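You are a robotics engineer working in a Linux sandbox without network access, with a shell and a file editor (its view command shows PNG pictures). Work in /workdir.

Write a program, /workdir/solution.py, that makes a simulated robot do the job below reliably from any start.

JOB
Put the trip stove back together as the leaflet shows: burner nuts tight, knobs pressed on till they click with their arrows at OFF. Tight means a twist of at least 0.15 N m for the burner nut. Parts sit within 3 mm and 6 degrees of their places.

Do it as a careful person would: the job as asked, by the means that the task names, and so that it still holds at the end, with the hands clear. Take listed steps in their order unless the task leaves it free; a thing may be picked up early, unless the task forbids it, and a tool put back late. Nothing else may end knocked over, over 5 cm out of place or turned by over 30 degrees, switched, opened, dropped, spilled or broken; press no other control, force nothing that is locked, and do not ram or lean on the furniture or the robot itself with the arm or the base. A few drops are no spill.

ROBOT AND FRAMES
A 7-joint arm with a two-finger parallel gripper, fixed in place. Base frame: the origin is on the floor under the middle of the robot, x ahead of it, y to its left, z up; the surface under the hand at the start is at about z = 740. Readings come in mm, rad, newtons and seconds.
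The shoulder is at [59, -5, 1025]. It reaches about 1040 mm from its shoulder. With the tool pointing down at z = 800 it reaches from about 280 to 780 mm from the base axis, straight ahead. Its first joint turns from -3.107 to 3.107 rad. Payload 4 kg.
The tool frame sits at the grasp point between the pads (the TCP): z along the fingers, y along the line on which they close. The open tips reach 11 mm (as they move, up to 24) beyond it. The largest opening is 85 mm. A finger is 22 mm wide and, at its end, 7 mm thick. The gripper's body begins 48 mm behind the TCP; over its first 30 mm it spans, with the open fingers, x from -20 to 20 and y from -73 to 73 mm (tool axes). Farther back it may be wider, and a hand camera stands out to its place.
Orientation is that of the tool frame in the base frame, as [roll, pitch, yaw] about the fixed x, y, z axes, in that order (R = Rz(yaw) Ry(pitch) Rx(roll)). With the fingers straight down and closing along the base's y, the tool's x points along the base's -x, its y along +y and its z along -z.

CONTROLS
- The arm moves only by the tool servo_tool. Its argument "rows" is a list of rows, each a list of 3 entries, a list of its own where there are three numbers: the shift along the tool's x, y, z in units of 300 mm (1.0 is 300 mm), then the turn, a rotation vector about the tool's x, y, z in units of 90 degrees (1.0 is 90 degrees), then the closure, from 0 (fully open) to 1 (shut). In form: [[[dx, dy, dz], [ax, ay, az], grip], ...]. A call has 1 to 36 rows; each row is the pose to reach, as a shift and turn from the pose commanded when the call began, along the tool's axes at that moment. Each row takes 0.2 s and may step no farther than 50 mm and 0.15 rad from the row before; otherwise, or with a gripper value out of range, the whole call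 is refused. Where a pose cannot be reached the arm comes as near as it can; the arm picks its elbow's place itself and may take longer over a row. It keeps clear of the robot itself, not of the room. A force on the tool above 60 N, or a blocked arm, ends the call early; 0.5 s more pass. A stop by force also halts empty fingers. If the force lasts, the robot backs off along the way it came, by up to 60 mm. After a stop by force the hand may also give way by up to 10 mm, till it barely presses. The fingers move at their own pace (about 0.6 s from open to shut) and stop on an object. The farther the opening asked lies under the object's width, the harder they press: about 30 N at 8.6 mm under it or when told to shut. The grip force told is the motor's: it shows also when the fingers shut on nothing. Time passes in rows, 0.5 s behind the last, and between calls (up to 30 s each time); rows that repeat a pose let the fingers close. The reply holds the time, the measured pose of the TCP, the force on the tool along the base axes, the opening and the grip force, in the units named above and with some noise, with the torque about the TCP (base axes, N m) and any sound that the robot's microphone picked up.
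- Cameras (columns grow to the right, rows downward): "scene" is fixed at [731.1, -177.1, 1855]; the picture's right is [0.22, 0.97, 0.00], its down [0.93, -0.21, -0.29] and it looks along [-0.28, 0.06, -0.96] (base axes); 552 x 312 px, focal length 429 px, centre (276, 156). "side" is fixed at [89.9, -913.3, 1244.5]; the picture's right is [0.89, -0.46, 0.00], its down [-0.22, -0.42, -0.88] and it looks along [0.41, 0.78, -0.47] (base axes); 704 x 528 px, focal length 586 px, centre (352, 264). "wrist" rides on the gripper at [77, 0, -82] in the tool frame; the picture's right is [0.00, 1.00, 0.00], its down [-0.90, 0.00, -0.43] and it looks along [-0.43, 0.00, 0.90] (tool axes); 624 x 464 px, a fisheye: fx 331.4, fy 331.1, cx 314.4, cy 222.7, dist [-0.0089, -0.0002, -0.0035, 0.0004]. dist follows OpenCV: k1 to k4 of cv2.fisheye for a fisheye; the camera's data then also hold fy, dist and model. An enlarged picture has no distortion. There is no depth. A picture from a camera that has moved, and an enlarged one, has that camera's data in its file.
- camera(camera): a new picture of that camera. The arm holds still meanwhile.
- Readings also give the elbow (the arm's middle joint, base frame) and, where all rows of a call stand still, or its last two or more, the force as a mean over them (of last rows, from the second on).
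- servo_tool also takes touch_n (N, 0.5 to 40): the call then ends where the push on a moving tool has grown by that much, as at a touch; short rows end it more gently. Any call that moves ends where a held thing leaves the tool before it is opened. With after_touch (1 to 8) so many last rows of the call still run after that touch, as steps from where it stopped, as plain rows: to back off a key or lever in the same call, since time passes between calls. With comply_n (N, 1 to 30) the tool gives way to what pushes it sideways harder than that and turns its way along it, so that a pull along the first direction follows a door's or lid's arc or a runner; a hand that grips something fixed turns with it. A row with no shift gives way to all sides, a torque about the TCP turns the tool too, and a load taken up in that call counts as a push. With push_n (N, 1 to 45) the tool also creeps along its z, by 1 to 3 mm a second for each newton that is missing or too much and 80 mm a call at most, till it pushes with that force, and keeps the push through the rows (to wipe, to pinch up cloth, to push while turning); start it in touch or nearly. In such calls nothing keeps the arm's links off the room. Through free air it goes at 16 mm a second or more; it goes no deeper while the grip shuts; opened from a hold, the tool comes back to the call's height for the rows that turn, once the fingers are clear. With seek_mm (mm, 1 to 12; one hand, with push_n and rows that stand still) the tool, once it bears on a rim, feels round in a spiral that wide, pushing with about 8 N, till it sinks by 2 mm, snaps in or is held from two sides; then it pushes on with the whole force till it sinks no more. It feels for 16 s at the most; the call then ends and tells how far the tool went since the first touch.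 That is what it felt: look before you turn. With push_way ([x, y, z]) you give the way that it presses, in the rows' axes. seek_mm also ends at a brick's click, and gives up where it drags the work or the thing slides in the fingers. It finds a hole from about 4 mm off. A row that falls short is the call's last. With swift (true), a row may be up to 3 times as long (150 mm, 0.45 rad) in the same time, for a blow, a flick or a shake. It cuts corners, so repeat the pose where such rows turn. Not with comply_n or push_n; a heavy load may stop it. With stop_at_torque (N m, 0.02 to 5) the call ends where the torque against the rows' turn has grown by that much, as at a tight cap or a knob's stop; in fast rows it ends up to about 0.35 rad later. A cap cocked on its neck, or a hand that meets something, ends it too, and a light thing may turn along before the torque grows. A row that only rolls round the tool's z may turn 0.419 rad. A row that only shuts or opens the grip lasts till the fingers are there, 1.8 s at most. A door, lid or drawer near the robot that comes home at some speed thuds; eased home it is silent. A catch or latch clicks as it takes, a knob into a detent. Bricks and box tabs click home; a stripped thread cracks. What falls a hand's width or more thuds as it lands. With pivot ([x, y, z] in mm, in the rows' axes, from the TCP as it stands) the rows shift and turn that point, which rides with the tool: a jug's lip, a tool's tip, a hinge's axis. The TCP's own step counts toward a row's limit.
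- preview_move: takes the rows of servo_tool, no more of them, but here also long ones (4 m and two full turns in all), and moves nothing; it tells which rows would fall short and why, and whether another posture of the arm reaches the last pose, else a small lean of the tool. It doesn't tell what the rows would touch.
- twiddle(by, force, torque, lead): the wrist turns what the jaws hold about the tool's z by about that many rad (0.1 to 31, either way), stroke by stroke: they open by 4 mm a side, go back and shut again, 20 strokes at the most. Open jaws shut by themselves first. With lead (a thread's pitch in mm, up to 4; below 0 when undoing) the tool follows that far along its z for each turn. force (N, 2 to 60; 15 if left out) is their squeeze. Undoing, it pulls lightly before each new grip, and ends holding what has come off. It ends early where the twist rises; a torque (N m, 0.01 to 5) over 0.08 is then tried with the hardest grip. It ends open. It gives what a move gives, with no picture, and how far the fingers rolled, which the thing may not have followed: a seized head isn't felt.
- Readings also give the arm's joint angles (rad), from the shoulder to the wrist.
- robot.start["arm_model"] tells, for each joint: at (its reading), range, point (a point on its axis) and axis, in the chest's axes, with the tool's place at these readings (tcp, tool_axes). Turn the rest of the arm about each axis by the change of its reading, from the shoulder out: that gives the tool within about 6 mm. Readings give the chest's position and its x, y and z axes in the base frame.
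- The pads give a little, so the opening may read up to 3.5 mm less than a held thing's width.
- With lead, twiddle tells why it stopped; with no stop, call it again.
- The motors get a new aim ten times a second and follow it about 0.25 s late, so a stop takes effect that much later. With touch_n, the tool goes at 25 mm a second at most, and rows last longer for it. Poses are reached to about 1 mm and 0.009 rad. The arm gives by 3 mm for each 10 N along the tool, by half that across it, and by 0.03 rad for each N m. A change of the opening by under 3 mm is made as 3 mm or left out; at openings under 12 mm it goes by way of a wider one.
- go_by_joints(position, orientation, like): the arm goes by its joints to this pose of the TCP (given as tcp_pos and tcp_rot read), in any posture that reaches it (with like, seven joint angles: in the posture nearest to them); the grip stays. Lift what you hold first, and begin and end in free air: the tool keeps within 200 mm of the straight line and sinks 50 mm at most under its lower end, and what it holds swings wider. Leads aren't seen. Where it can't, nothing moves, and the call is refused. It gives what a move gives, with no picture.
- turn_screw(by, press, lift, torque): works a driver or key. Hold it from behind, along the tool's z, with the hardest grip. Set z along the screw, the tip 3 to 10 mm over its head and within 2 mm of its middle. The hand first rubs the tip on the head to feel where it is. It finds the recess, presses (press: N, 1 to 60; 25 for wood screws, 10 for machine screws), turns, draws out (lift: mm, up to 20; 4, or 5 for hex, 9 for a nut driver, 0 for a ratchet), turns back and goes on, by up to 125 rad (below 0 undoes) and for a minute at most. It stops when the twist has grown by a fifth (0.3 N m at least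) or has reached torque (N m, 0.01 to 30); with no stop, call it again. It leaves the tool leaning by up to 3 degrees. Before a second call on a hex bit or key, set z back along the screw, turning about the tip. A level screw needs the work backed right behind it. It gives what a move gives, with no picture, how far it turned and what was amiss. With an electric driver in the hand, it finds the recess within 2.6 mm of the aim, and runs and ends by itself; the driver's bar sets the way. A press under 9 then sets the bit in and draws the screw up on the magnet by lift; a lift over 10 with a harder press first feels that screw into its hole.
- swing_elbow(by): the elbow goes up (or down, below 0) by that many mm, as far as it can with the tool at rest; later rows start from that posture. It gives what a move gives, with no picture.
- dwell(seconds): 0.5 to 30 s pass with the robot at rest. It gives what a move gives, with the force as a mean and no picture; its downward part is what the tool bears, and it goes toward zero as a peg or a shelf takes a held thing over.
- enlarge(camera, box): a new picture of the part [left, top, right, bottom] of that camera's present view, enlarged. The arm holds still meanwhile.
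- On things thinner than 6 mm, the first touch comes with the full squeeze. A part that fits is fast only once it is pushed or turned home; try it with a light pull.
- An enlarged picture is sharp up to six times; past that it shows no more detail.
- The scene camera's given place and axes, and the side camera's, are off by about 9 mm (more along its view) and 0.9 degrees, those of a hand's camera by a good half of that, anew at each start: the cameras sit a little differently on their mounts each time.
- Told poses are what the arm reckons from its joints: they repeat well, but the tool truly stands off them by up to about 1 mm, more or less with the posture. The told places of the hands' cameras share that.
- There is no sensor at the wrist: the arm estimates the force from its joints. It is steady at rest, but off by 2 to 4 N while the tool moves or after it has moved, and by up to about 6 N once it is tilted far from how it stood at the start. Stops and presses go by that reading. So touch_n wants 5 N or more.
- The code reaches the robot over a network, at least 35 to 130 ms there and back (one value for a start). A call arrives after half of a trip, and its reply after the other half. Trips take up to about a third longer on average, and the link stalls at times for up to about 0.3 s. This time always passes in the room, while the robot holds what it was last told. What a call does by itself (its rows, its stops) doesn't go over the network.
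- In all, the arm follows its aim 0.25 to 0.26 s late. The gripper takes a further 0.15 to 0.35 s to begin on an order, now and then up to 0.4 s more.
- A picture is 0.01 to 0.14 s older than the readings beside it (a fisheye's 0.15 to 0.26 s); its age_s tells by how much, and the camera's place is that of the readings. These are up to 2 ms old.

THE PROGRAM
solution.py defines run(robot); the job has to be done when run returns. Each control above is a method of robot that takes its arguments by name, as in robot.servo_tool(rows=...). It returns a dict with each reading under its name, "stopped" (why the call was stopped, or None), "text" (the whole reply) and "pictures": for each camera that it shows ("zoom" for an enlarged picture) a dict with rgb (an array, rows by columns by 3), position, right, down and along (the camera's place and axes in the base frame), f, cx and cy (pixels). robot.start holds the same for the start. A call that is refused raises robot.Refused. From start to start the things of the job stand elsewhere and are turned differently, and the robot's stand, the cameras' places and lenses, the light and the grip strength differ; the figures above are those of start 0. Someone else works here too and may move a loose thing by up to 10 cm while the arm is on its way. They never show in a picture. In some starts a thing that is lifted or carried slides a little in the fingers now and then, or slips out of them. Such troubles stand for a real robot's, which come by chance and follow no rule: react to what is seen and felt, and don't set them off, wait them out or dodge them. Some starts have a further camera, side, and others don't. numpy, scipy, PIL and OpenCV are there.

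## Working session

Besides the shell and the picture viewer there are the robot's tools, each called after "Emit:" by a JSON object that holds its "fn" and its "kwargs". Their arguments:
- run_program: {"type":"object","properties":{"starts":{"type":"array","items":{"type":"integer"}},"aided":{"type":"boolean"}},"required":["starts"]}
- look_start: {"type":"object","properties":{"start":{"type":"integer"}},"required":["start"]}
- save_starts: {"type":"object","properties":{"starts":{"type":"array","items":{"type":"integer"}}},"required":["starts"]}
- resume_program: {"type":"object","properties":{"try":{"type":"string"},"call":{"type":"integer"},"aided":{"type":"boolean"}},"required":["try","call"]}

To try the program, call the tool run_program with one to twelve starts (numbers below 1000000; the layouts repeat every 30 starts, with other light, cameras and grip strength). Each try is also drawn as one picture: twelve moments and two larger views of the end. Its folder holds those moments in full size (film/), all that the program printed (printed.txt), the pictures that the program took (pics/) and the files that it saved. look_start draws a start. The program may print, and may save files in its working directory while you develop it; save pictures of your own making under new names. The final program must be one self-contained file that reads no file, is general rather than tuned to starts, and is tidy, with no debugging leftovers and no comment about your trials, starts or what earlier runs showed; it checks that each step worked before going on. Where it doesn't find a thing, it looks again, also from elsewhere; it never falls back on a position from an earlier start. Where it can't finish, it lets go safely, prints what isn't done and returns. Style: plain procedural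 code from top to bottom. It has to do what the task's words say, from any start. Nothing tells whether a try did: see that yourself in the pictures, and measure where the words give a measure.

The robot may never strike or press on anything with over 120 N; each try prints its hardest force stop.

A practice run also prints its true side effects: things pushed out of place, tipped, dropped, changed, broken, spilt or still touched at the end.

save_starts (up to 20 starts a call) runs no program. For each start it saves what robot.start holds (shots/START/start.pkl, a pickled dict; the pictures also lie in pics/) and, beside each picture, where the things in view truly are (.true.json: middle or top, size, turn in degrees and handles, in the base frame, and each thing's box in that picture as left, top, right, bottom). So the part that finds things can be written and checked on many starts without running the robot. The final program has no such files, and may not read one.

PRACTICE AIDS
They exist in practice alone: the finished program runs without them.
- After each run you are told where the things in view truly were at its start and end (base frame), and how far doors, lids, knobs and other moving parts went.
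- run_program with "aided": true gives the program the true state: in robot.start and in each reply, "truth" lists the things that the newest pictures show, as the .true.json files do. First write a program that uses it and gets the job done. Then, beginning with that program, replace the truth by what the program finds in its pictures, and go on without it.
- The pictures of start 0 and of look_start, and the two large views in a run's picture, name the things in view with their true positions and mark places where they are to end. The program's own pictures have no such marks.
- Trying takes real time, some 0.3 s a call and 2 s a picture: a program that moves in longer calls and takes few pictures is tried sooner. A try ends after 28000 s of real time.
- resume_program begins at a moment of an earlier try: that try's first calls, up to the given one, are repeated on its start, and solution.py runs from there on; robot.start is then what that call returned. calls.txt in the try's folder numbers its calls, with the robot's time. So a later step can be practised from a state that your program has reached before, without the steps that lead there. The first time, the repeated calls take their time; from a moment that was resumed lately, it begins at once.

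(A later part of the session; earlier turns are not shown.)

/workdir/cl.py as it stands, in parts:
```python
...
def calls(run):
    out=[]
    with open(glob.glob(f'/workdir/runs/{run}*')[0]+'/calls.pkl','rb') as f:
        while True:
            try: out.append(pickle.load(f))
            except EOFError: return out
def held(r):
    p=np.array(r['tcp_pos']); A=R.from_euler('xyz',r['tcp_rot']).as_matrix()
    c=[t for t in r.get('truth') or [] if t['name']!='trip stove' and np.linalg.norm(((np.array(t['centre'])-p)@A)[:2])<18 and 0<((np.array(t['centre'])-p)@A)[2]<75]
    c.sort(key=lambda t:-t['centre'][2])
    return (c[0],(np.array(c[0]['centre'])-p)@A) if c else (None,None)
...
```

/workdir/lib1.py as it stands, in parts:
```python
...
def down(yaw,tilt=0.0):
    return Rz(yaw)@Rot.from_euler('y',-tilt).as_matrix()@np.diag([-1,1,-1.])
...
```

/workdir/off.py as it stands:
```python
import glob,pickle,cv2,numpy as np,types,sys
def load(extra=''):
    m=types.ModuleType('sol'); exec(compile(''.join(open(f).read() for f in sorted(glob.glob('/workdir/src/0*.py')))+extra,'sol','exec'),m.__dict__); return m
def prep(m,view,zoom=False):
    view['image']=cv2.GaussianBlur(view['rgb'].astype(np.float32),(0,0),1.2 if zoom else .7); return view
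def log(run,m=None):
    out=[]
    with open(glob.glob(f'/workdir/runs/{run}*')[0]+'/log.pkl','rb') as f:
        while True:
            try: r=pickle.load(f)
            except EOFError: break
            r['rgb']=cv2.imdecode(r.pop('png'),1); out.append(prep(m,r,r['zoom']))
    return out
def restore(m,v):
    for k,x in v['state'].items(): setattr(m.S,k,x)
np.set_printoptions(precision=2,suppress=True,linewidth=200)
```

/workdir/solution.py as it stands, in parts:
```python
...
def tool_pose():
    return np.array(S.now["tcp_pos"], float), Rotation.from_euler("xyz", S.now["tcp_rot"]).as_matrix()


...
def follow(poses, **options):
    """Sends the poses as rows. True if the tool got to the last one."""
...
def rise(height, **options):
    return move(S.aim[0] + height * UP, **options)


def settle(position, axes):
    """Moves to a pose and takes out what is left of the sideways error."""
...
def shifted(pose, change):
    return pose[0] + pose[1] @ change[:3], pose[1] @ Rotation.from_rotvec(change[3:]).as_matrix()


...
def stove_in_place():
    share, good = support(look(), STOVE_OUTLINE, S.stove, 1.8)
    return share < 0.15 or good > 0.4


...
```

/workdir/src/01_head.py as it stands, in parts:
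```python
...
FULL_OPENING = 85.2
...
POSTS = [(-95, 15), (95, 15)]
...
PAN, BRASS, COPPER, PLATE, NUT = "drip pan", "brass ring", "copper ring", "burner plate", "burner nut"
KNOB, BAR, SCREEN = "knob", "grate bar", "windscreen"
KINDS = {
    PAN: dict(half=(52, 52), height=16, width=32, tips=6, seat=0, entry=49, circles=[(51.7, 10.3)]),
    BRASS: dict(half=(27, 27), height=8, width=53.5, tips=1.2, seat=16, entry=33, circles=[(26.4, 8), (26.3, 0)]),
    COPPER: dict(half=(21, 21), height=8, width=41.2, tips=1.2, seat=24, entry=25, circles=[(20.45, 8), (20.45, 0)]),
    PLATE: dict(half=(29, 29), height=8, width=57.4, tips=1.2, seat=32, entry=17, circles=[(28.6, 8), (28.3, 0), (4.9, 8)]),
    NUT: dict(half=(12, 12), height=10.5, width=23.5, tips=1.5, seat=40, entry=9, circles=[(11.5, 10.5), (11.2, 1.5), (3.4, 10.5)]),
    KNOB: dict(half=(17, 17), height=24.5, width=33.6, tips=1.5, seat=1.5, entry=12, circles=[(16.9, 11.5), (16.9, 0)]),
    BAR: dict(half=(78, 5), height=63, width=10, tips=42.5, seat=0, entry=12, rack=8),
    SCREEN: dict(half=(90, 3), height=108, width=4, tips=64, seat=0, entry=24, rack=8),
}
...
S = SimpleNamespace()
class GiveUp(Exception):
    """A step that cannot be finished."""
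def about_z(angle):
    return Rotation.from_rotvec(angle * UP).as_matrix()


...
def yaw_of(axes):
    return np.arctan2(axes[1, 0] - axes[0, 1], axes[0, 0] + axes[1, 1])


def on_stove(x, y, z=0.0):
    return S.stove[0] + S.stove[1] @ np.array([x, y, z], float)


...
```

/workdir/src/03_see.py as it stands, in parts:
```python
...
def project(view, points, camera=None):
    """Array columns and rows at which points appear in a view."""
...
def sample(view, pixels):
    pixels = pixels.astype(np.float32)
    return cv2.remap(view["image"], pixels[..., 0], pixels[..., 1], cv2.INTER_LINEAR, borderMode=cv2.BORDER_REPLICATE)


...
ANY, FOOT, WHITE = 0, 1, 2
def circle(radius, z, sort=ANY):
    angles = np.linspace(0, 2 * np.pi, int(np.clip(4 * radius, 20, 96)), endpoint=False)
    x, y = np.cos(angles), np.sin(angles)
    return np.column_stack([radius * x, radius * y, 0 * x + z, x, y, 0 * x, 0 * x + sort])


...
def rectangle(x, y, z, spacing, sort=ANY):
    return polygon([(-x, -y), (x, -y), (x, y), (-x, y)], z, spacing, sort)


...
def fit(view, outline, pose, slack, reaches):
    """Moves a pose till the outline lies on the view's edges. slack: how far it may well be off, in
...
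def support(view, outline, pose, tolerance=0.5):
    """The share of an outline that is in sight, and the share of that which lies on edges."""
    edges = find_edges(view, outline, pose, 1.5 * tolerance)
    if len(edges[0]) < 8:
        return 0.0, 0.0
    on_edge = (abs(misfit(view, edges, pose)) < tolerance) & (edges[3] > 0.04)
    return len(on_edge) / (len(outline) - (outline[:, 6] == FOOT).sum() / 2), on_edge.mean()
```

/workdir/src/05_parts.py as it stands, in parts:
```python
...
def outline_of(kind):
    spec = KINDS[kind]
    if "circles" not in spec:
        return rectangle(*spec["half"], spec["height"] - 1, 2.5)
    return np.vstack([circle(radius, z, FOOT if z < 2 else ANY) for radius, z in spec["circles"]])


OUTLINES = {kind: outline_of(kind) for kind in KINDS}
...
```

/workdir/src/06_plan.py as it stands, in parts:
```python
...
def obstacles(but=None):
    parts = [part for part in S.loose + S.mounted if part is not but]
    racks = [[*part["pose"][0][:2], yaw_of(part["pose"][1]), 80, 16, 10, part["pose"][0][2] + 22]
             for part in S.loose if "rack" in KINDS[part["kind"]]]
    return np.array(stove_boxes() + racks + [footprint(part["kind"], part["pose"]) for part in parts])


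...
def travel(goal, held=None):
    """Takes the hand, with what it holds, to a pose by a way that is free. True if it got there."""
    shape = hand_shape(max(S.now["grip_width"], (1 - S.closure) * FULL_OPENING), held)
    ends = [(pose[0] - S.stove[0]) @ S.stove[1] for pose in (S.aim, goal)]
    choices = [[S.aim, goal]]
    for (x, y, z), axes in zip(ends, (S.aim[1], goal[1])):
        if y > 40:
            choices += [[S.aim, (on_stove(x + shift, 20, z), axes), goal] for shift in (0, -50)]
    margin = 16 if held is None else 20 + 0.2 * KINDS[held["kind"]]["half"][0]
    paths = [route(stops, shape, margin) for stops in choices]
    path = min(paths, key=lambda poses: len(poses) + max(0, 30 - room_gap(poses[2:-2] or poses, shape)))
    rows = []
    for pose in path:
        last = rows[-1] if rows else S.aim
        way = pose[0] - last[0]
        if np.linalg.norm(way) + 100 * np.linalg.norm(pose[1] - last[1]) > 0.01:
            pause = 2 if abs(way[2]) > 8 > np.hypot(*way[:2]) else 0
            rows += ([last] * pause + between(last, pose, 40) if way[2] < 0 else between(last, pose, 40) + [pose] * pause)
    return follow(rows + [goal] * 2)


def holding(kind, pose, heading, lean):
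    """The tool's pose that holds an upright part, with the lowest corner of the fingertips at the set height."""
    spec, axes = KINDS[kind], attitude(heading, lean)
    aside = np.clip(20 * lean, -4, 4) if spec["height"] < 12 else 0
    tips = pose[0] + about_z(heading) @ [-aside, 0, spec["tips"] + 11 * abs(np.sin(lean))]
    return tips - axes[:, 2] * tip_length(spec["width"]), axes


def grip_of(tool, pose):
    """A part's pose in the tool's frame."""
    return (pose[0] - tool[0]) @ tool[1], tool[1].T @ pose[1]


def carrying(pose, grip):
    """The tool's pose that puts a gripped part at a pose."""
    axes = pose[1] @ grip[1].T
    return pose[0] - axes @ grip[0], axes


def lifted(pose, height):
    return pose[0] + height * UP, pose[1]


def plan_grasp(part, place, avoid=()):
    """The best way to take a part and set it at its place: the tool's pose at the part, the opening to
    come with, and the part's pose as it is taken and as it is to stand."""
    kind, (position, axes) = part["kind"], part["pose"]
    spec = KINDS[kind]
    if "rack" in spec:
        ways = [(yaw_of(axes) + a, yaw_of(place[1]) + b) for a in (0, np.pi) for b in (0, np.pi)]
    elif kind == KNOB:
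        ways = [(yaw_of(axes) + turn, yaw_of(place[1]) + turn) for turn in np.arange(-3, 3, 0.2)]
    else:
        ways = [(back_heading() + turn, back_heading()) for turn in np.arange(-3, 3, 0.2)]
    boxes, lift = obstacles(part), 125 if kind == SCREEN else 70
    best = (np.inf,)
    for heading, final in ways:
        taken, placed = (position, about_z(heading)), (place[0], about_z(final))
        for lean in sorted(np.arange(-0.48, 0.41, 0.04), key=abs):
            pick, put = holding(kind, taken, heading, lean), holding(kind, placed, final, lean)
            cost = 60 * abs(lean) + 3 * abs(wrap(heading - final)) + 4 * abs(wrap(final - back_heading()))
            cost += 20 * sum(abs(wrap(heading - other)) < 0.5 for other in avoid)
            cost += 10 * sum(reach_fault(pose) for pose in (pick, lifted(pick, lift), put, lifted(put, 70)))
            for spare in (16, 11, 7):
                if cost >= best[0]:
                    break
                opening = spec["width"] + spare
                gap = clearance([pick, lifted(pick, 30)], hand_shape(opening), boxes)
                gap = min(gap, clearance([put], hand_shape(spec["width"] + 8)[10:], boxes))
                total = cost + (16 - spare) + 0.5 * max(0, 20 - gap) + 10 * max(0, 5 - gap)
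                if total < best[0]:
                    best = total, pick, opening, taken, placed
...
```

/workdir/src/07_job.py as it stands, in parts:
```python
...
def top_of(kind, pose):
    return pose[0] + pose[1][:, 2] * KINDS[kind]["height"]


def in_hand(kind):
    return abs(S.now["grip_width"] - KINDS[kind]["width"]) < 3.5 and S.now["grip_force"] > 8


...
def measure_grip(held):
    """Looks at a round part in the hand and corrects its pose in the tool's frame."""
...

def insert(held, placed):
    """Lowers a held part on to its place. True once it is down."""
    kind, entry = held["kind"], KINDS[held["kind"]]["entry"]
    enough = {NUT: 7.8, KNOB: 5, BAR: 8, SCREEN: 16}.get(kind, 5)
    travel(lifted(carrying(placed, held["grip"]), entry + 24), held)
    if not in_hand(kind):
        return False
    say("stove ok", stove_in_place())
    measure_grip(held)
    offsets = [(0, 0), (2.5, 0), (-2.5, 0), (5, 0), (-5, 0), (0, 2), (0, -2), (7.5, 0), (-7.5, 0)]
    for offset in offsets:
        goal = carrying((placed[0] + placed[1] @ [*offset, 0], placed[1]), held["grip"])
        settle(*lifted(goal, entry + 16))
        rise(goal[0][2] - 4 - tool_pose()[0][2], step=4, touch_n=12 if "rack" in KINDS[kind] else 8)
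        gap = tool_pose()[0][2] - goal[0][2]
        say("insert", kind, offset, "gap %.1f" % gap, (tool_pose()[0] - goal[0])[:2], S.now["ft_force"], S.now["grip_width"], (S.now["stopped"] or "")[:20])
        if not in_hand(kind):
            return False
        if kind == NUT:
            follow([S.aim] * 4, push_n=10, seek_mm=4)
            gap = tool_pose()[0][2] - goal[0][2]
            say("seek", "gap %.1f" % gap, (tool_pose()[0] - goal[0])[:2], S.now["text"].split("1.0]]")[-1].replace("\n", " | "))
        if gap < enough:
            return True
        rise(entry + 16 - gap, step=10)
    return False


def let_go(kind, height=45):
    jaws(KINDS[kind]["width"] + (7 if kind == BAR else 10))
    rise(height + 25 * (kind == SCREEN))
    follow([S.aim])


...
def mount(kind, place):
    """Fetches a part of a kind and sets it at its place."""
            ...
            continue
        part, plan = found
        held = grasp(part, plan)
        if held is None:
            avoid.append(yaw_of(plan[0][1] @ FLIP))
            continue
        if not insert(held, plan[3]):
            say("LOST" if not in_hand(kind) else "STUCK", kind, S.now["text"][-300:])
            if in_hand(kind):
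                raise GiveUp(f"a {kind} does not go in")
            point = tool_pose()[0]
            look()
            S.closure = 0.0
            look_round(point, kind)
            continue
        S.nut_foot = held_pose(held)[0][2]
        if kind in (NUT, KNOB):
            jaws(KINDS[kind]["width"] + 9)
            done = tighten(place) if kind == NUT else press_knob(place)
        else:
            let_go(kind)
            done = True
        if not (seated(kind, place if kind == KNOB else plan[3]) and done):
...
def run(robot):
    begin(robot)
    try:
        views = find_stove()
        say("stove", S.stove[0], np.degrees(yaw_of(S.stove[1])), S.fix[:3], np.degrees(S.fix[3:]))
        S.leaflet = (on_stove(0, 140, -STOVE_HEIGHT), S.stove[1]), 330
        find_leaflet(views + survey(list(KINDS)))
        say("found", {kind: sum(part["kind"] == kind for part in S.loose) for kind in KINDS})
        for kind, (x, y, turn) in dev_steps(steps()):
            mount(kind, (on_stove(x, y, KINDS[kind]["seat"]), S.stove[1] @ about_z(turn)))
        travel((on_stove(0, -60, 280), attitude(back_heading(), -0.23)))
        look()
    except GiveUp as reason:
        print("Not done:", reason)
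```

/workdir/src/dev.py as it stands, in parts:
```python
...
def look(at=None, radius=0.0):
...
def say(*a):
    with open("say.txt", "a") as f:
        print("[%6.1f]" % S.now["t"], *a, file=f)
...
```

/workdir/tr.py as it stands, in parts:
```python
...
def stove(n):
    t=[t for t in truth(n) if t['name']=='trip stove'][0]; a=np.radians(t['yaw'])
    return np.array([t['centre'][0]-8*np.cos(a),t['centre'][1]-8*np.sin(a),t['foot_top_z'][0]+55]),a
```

View /workdir/v/a.png

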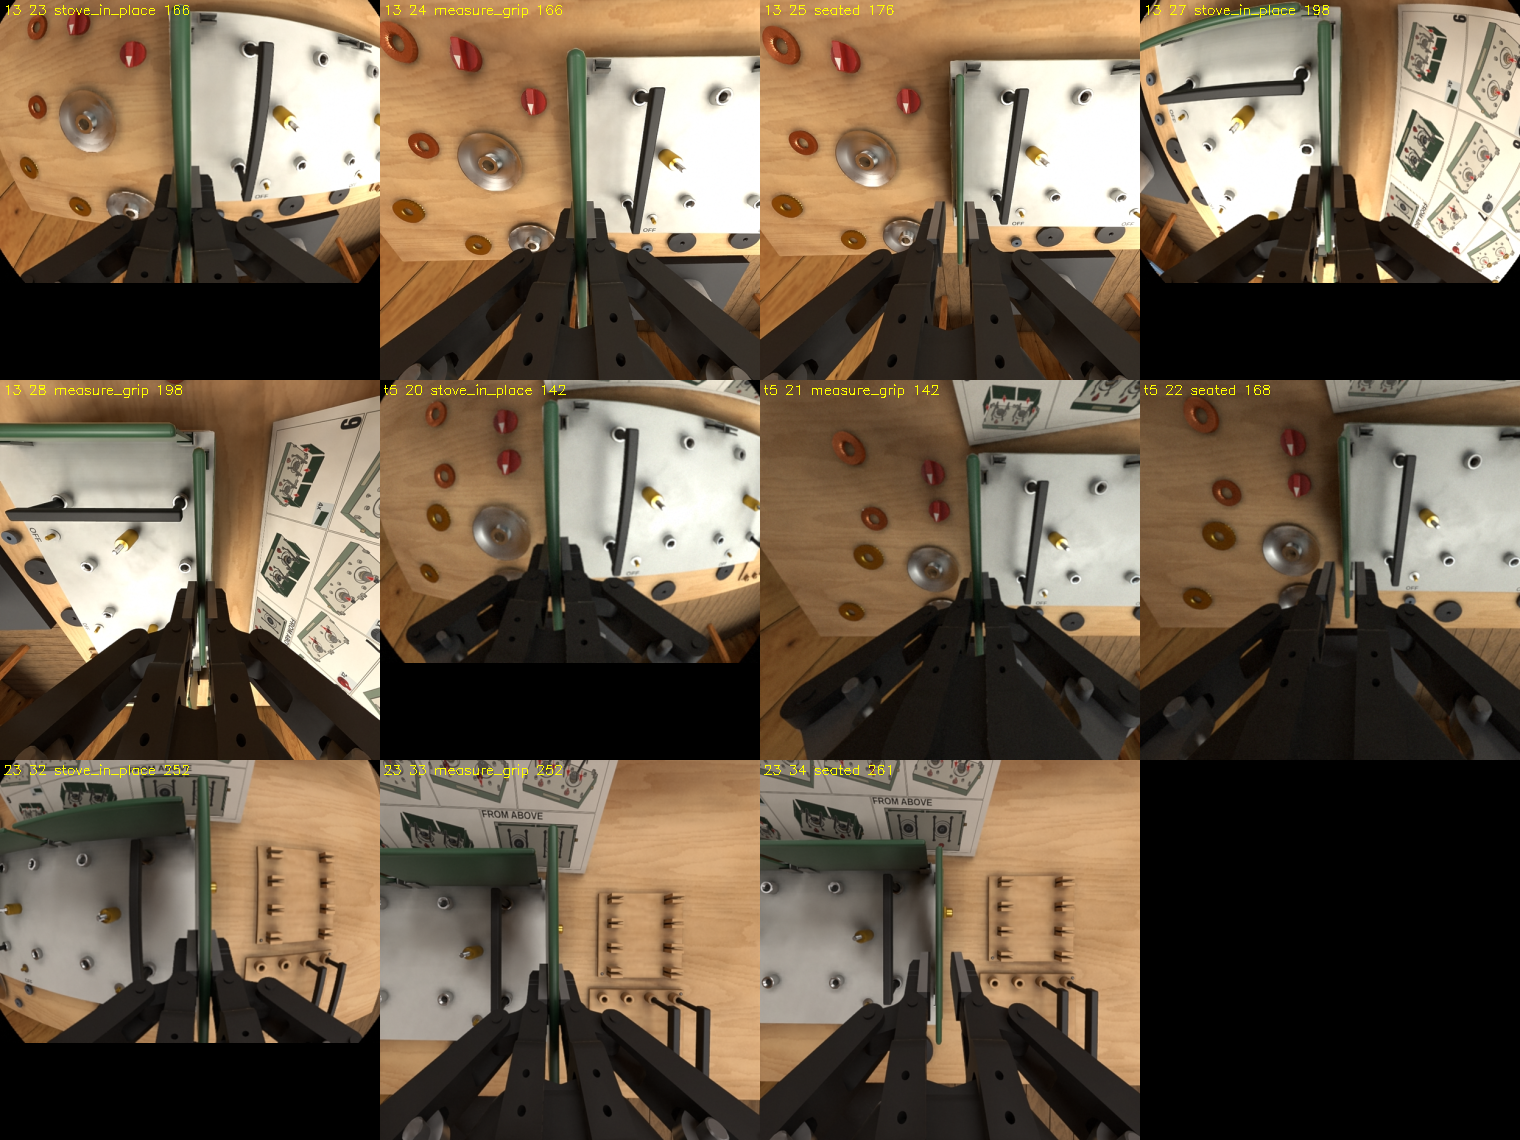

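```bash
cd /workdir && cat > x10.py <<'E'
import off,sys,numpy as np,pickle,glob,lv,cv2
m=off.load(); S=m.S
cases=[]
for run in ['012_start0','012_start13']+['013_start%d'%n for n in (13,5,23,12,21,2)]:
    L=off.log(run)
    for i,v in enumerate(L):
        if v['tag'] not in('seated','measure_grip','closer_look') or not v['truth']: continue
        c=[t for t in v['truth'] if ('screen' in t['name'] or 'bar' in t['name']) and np.hypot(*(np.array(t['centre'])-v['at'])[:2])<14 and v['at'][2]-t['centre'][2]>25]
        if not c: continue
        t=c[0]; kind=m.SCREEN if 'screen' in t['name'] else m.BAR
        if t['tilt']>2: continue
        yaw=np.radians(t['yaw'])+(np.pi/2 if kind==m.BAR else 0)
        if np.cos(yaw-m.yaw_of(v['tool'][1]@m.FLIP))<0: yaw+=np.pi
        cases.append((kind,v,(np.array(t['centre'])-[0,0,m.KINDS[kind]['height']/2],m.about_z(yaw)),run))
pickle.dump(cases,open('cases2.pkl','wb'))
ims=[]
for want in (m.BAR,m.SCREEN):
  for tag in ('closer_look','measure_grip','seated'):
    for kind,v,pose,run in [c for c in cases if c[0]==want and c[1]['tag']==tag and c[3][:3]=='013'][::4][:3]:
        off.restore(m,v)
        X,Y=np.meshgrid(np.arange(-100,100.1,.125),np.arange(-9,9.1,.125)); P=np.stack([X,Y,0*X+(63 if kind==m.BAR else 105)],-1)
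        im=m.sample(v,m.project(v,pose[0]+P@pose[1].T)).astype(np.uint8).copy()
        for x in (-90,-80,80,90): im[:14,int((x+100)*8)]=255
        for y in (-5,-3,3,5): im[int((y+9)*8),:25]=255
        cv2.putText(im,run+tag,(700,14),0,.5,(255,255,0)); ims.append(cv2.resize(im,None,fx=1,fy=.55))
cv2.imwrite('v/a.png',np.vstack(ims)[...,::-1])
E
python3 x10.py
```

```text
(no output)
```

View /workdir/v/a.png

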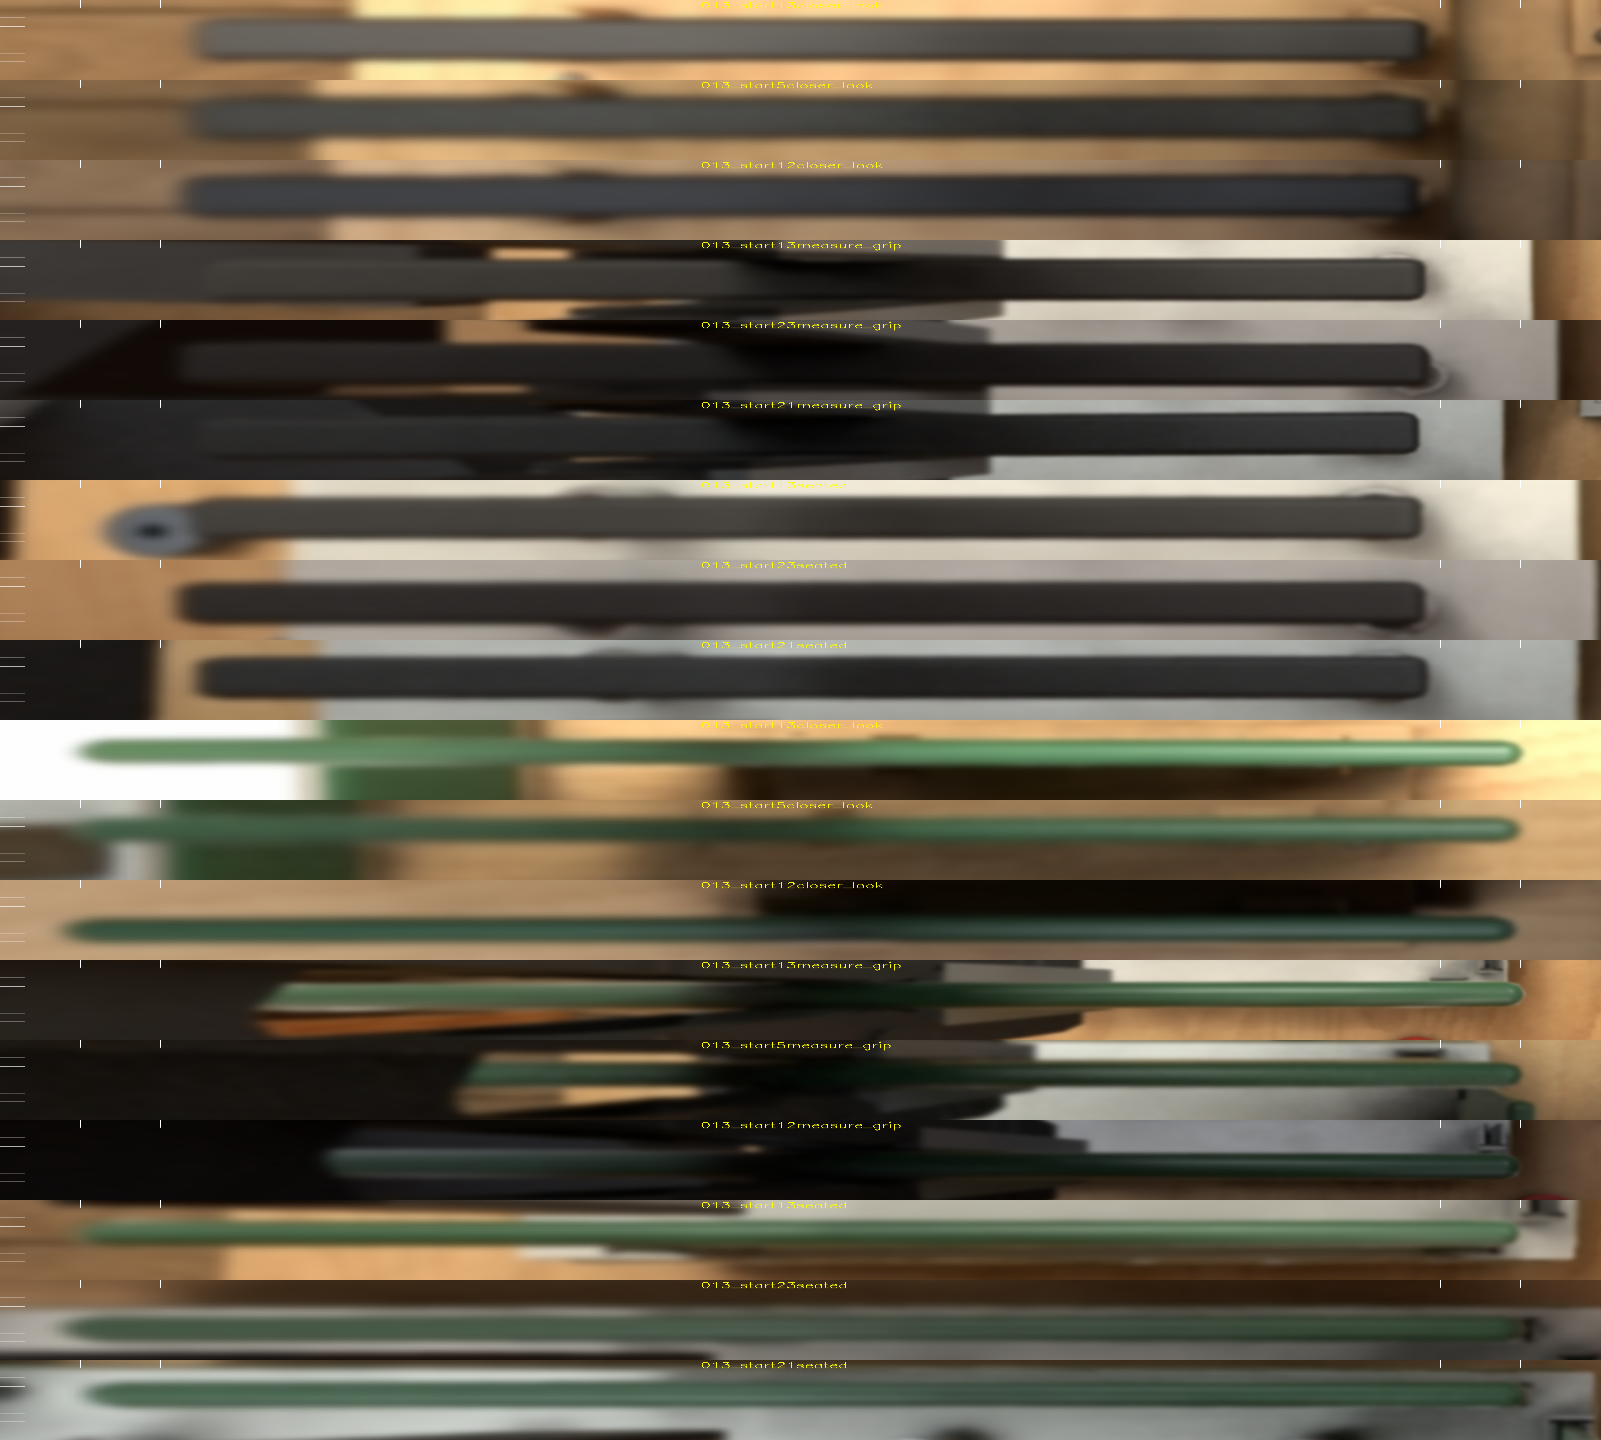

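```bash
cd /workdir && python3 - <<'E'
p='src/05_parts.py'; s=open(p).read()
s=s.replace('''    if "circles" not in spec:
        return rectangle(*spec["half"], spec["height"] - 1, 2.5)
    return np.vstack([circle(radius, z, FOOT if z < 2 else ANY) for radius, z in spec["circles"]])
''','''    if "circles" in spec:
        return np.vstack([circle(radius, z, FOOT if z < 2 else ANY) for radius, z in spec["circles"]])
    (length, width), rounding = spec["half"], spec["rounding"]
    z = spec["height"] - rounding
    sides = [[x, side * width, z, 0, side, 0, ANY] for x in np.arange(4 - length, length - 3, 2.5) for side in (-1, 1)]
    ends = [[side * (length - rounding + rounding * np.cos(a)), (width - rounding) * a + rounding * np.sin(a), z,
             side * np.cos(a), np.sin(a), 0, ANY] for a in np.linspace(-0.7, 0.7, 9) for side in (-1, 1)]
    if kind == BAR:
        ends = [[side * length, y, z, side, 0, 0, ANY] for y in np.linspace(-2.5, 2.5, 9) for side in (-1, 1)]
    return np.array(sides + ends)
''')
open(p,'w').write(s)
p='src/01_head.py'; s=open(p).read()
s=s.replace('entry=12, rack=8)','entry=12, rack=8, rounding=2)').replace('tips=64, seat=0, entry=24, rack=8)','tips=61, seat=0, entry=24, rack=8, rounding=3)')
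open(p,'w').write(s)
E
cat > x11.py <<'E'
import off,sys,numpy as np,pickle,time
m=off.load(); S=m.S
cases=pickle.load(open('cases2.pkl','rb'))
out=[]
for want in (m.BAR,m.SCREEN):
  for kind,v,pose,run in cases:
    if kind!=want or v['tag']!='measure_grip': continue
    off.restore(m,v)
    exp=(v['at']-m.KINDS[kind]['height']*m.UP,m.about_z(m.yaw_of(v['tool'][1]@m.FLIP)))
    o=m.OUTLINES[kind]; o=o[o[:,0]>24]; end=o[abs(o[:,3])>.5]
    t=time.time()
    P=[m.fit(v,o,m.lifted(exp,-s),(0.3,1,8,0,0,0.01),(2.5,1.2,.6)) for s in (0,8,16,24,32,40)]
    sc=[m.support(v,o,p,.25)[1]+.5*m.support(v,end,p,.4)[1] for p in P]
    p=P[int(np.argmax(sc))]
    out.append('%-4s %s true %5.1f est %s %.2f %.1fs'%(kind[-3:],run[1:3]+run[9:].ljust(2),(pose[0]-exp[0])[2],m.grip_of(exp,p)[0].round(1),max(sc),time.time()-t))
for i in range(0,len(out),2): print('  |  '.join(o.ljust(58) for o in out[i:i+2]))
E
python3 x11.py
```

```text
bar  120  true   0.4 est [ 0.3  0.1 -2.2] 1.44 0.1s         |  bar  120  true   0.2 est [-0.1  0.3 -2.7] 1.50 0.1s       
bar  120  true   0.2 est [ 0.1  0.4 -2.3] 1.42 0.1s         |  bar  120  true  -0.2 est [ 0.3  0.6 -3. ] 1.48 0.1s       
bar  1213 true   0.1 est [-0.1 -0.3 -0.9] 1.50 0.1s         |  bar  1213 true   0.3 est [ -0.4  -0.5 -15. ] 1.50 0.1s    
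bar  1213 true  -3.1 est [ 0.3 -0.1 -5.4] 1.46 0.1s         |  bar  1213 true   0.3 est [-0.2 -0.5 -1.4] 1.50 0.1s       
bar  1313 true   0.8 est [-0.2 -0.1 -0.7] 1.50 0.1s         |  bar  1313 true   0.4 est [-0.2 -0.3 -0.9] 1.50 0.1s       
bar  135  true  -0.4 est [-0.1 -0.2 -2.2] 1.50 0.1s         |  bar  135  true  -0.1 est [ 0.1 -0.6 -2. ] 1.48 0.1s       
bar  1323 true  -0.4 est [ 0.4  0.5 -0.6] 1.27 0.1s         |  bar  1323 true  -0.2 est [ 0.4  0.2 -1.2] 1.31 0.1s       
bar  1312 true  -0.5 est [-0.2 -0.6 -2.6] 1.50 0.1s         |  bar  1312 true  -0.1 est [-0.  -0.8 -2.9] 1.50 0.1s       
bar  1321 true   0.8 est [-0.3 -1.7  0.1] 1.50 0.1s         |  bar  1321 true   0.1 est [-0.3 -2.  -0.6] 1.50 0.1s       
bar  132  true  -0.4 est [ 0.4  0.5 -0.6] 1.27 0.1s         |  bar  132  true  -0.2 est [ 0.4  0.2 -1.2] 1.31 0.1s       
een  120  true  -0.1 est [ 1.7 -0.2 -4.9] 1.50 0.1s         |  een  120  true   0.1 est [-0.1  0.   3.1] 1.42 0.1s       
een  120  true   0.2 est [ 1.  -0.3 -4.5] 1.48 0.1s         |  een  1213 true  -5.8 est [-3.2 -0.7 -3.3] 1.48 0.1s       
een  1313 true   0.8 est [ 0.3 -0.6 -3.2] 1.45 0.1s         |  een  1313 true -34.3 est [  0.7   0.1 -38.7] 1.45 0.1s    
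een  135  true  -0.1 est [ 1.3 -1.4 -4.9] 1.29 0.1s         |  een  135  true   0.6 est [  0.5  -2.  -12.3] 1.29 0.1s    
een  135  true   0.3 est [ 0.  -0.8 -0.1] 1.31 0.1s         |  een  1323 true  -0.8 est [-1.2  1.9 -8.7] 1.13 0.1s       
een  1323 true  -0.6 est [-0.5 -0.6 -4.7] 1.40 0.1s         |  een  1323 true  -0.4 est [-8.4  1.5 15.1] 1.19 0.1s       
een  1312 true  -0.8 est [ 1.   0.4 -7.5] 1.41 0.1s         |  een  1312 true  -0.3 est [ 1.7 -0.4 -6. ] 1.50 0.1s       
een  1312 true  -0.1 est [-10.1  -1.4  -7.1] 0.84 0.1s      |  een  1321 true   1.6 est [  6.1  -1.1 -31.4] 0.95 0.1s    
een  1321 true  -1.4 est [-0.6 -0.4 -5.9] 1.40 0.1s         |  een  1321 true  -0.8 est [ 3.8 -2.5 -4.7] 1.40 0.1s       
een  132  true  -0.8 est [-1.2  1.9 -8.7] 1.13 0.1s         |  een  132  true  -0.6 est [-0.5 -0.6 -4.7] 1.40 0.1s       
een  132  true  -0.4 est [-8.4  1.5 15.1] 1.19 0.1s       
```

```bash
cd /workdir && sed -i "s#runs/{run}\*')\[0\]+'/log.pkl'#runs/{run}')[0]+'/log.pkl'#" off.py && sed -i "s#runs/{run}\*')#runs/{run}')#" cl.py && python3 - <<'E'
p='src/06_plan.py'; s=open(p).read()
s=s.replace('''margin = 16 if held is None else 20 + 0.2 * KINDS[held["kind"]]["half"][0]''','''margin = 16 if held is None else 12 + depth_of(held["kind"])''')
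s=s.replace('''def holding(kind''','''def depth_of(kind):
    """How far the fingers reach down a part: so far it may slide and still be held."""
    return KINDS[kind]["height"] - KINDS[kind]["tips"]


def holding(kind''')
s=s.replace("cost = 60 * abs(lean) + 3","cost = (400 if \"rack\" in spec else 60) * abs(lean) + 3")
s=s.replace("for spare in (16, 11, 7):","for spare in (16, 12, 9):")
s=s.replace('lift = obstacles(part), 125 if kind == SCREEN else 70','lift = obstacles(part), 160 if kind == SCREEN else 80')
open(p,'w').write(s)
p='src/01_head.py'; s=open(p).read()
s=s.replace('height=108, width=4,','height=108, width=3.5,').replace('tips=42.5','tips=41')
open(p,'w').write(s)

p='src/07_job.py'; s=open(p).read()
a=s.index('def insert'); b=s.index('def let_go')
s=s[:a]+'''def stand_beside(held, placed):
    """Stands a bar or a screen on the bare top beside its place. That levels it in the fingers and
    tells how far it has slid; a picture then tells where its end is."""
    kind = held["kind"]
    x, y, _ = (placed[0] - S.stove[0]) @ S.stove[1]
    way = (np.sign(x - np.sign(x) * POSTS[1][0]) * 17, 0) if kind == BAR else (0, -12) if y > 100 else (-14 * np.sign(x), 0)
    spot = on_stove(x + way[0], y + way[1]), placed[1]
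    goal = carrying(spot, held["grip"])
    settle(np.array([*goal[0][:2], S.aim[0][2]]), goal[1])
    rise(-KINDS[kind]["entry"] - depth_of(kind) - 20, step=4, touch_n=16)
    view = look(top_of(kind, spot), 110)
    front = OUTLINES[kind][OUTLINES[kind][:, 0] * (spot[1][:, 0] @ S.aim[1][:, 0]) > 24]
    poses = [fit(view, front, shifted(spot, np.array([x, 0, 0, 0, 0, 0.0])), (3, 2, 0, 0, 0, 0.01), (2.5, 1.2, 0.6))
             for x in (0, -4, 4, -8, 8)]
    pose = max(poses, key=lambda pose: support(view, front[abs(front[:, 3]) > 0.5], pose, 0.4)[1])
    old = held["grip"][0]
    held["grip"] = grip_of(view["tool"], (pose[0], spot[1]))[0] * [1, 0, 1], held["grip"][1]
    say("stood", old, held["grip"][0], S.now["grip_width"])
    rise(KINDS[kind]["entry"] + 10, step=10)


def insert(held, placed):
    """Lowers a held part on to its place. True once it is down."""
    kind = held["kind"]
    over = KINDS[kind]["entry"] + min(depth_of(kind) + 6, 50)
    travel(lifted(carrying(placed, held["grip"]), over + 8), held)
    if not in_hand(kind):
        return False
    say("stove ok", stove_in_place())
    measure_grip(held)
    offsets = [(0, 0), (0, 0), (0, 2), (0, -2), (2, 0), (-2, 0), (0, 3.5), (0, -3.5)]
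    for offset in offsets:
        goal = carrying((placed[0] + placed[1] @ [*offset, 0], placed[1]), held["grip"])
        settle(*lifted(goal, over))
        rise(goal[0][2] - 4 - tool_pose()[0][2], step=4, touch_n=12 if "rack" in KINDS[kind] else 8)
        gap = tool_pose()[0][2] - goal[0][2]
        say("insert", kind, offset, "gap %.1f" % gap, (tool_pose()[0] - goal[0])[:2], S.now["ft_force"], S.now["grip_width"], (S.now["stopped"] or "")[:20])
        if not in_hand(kind):
            return False
        if kind == NUT:
            follow([S.aim] * 4, push_n=10, seek_mm=4)
            gap = tool_pose()[0][2] - goal[0][2]
            say("seek", "gap %.1f" % gap, (tool_pose()[0] - goal[0])[:2], S.now["text"].split("1.0]]")[-1].replace("\\n", " | "))
        if gap < {NUT: 7.8, BAR: 2.5, SCREEN: 2.5}.get(kind, 5):
            return True
        rise(KINDS[kind]["entry"] + 10, step=10)
        stand_beside(held, placed) if "rack" in KINDS[kind] else measure_grip(held)
    return False


'''+s[b:]
s=s.replace('''    if "rack" in spec:
        rise(28, step=10)
''','''    look(top_of(kind, taken), spec["half"][0] * 1.15 + 10)
    if "rack" in spec:
        rise(28, step=10)
        look(top_of(kind, lifted(taken, 28)), spec["half"][0] * 1.15 + 10)
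''')
s=s.replace('''            if in_hand(kind):
                raise GiveUp(f"a {kind} does not go in")
''','''            if in_hand(kind):
                raise GiveUp(f"a {kind} does not go in")
            if "rack" in KINDS[kind] and tool_pose()[0][2] > plan[0][0][2] + 60:
                look()
                S.mounted.append(dict(kind=kind, pose=place))
                return
''')
s=s.replace('''            mount(kind, (on_stove(x, y, KINDS[kind]["seat"]), S.stove[1] @ about_z(turn)))
''','''            place = on_stove(x, y, KINDS[kind]["seat"]), S.stove[1] @ about_z(turn)
            try:
                mount(kind, place)
            except GiveUp as reason:
                print("Not done:", reason)
                if S.now["grip_force"] > 8:
                    raise
                S.mounted.append(dict(kind=kind, pose=place))
''')
open(p,'w').write(s)
E
cat > src/t2.py <<'E'
def dev_after_twiddle():
    if sum(p["kind"] == NUT for p in S.mounted) == 1:
        for torque in (0.5, 1.0):
            S.now = S.robot.twiddle(by=2, force=15, torque=torque, lead=1)
            S.aim, S.closure = tool_pose(), 1 - S.now["grip_width"] / FULL_OPENING
            say("TEST twiddle", torque, S.now["text"].split("1.0]]")[-1].replace("\n", " | "))
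E
cat src/0*.py src/dev.py src/t2.py > solution.py; python3 x3.py 011_start23 | tail -8
```

```text
grate bar    [ 341. -142.  -47.] lean -0.00 head 0.00 0.00 26 gap 14 fault 0 0 0 t 0.0 0.0 62
grate bar    [ 383. -142.  -47.] lean -0.00 head 0.00 0.00 26 gap 14 fault 0 0 0 t 0.0 0.0 48
grate bar    [ 425. -143.  -47.] lean -0.00 head 0.01 0.00 26 gap 30 fault 0 0 0 t 0.0 0.0 46
windscreen   [367. -29. -47.] lean -0.00 head 1.57 0.00 19.5 gap 6 fault 0 0 0 t 0.0 0.0 62
windscreen   [368.  21. -47.] lean 0.08 head 1.58 1.57 12.5 gap -5 fault 0 0 0 t 0.0 0.1 68
windscreen   [366.  55. -47.] lean 0.24 head 1.57 1.57 12.5 gap 2 fault 0 0 0 t 0.0 0.1 49
windscreen   [366.  97. -47.] lean -0.48 head -1.57 0.00 19.5 gap 54 fault 0 0 0 t 0.0 0.1 56
brass ring [   3. -325.  -55.] 0.6221364
```

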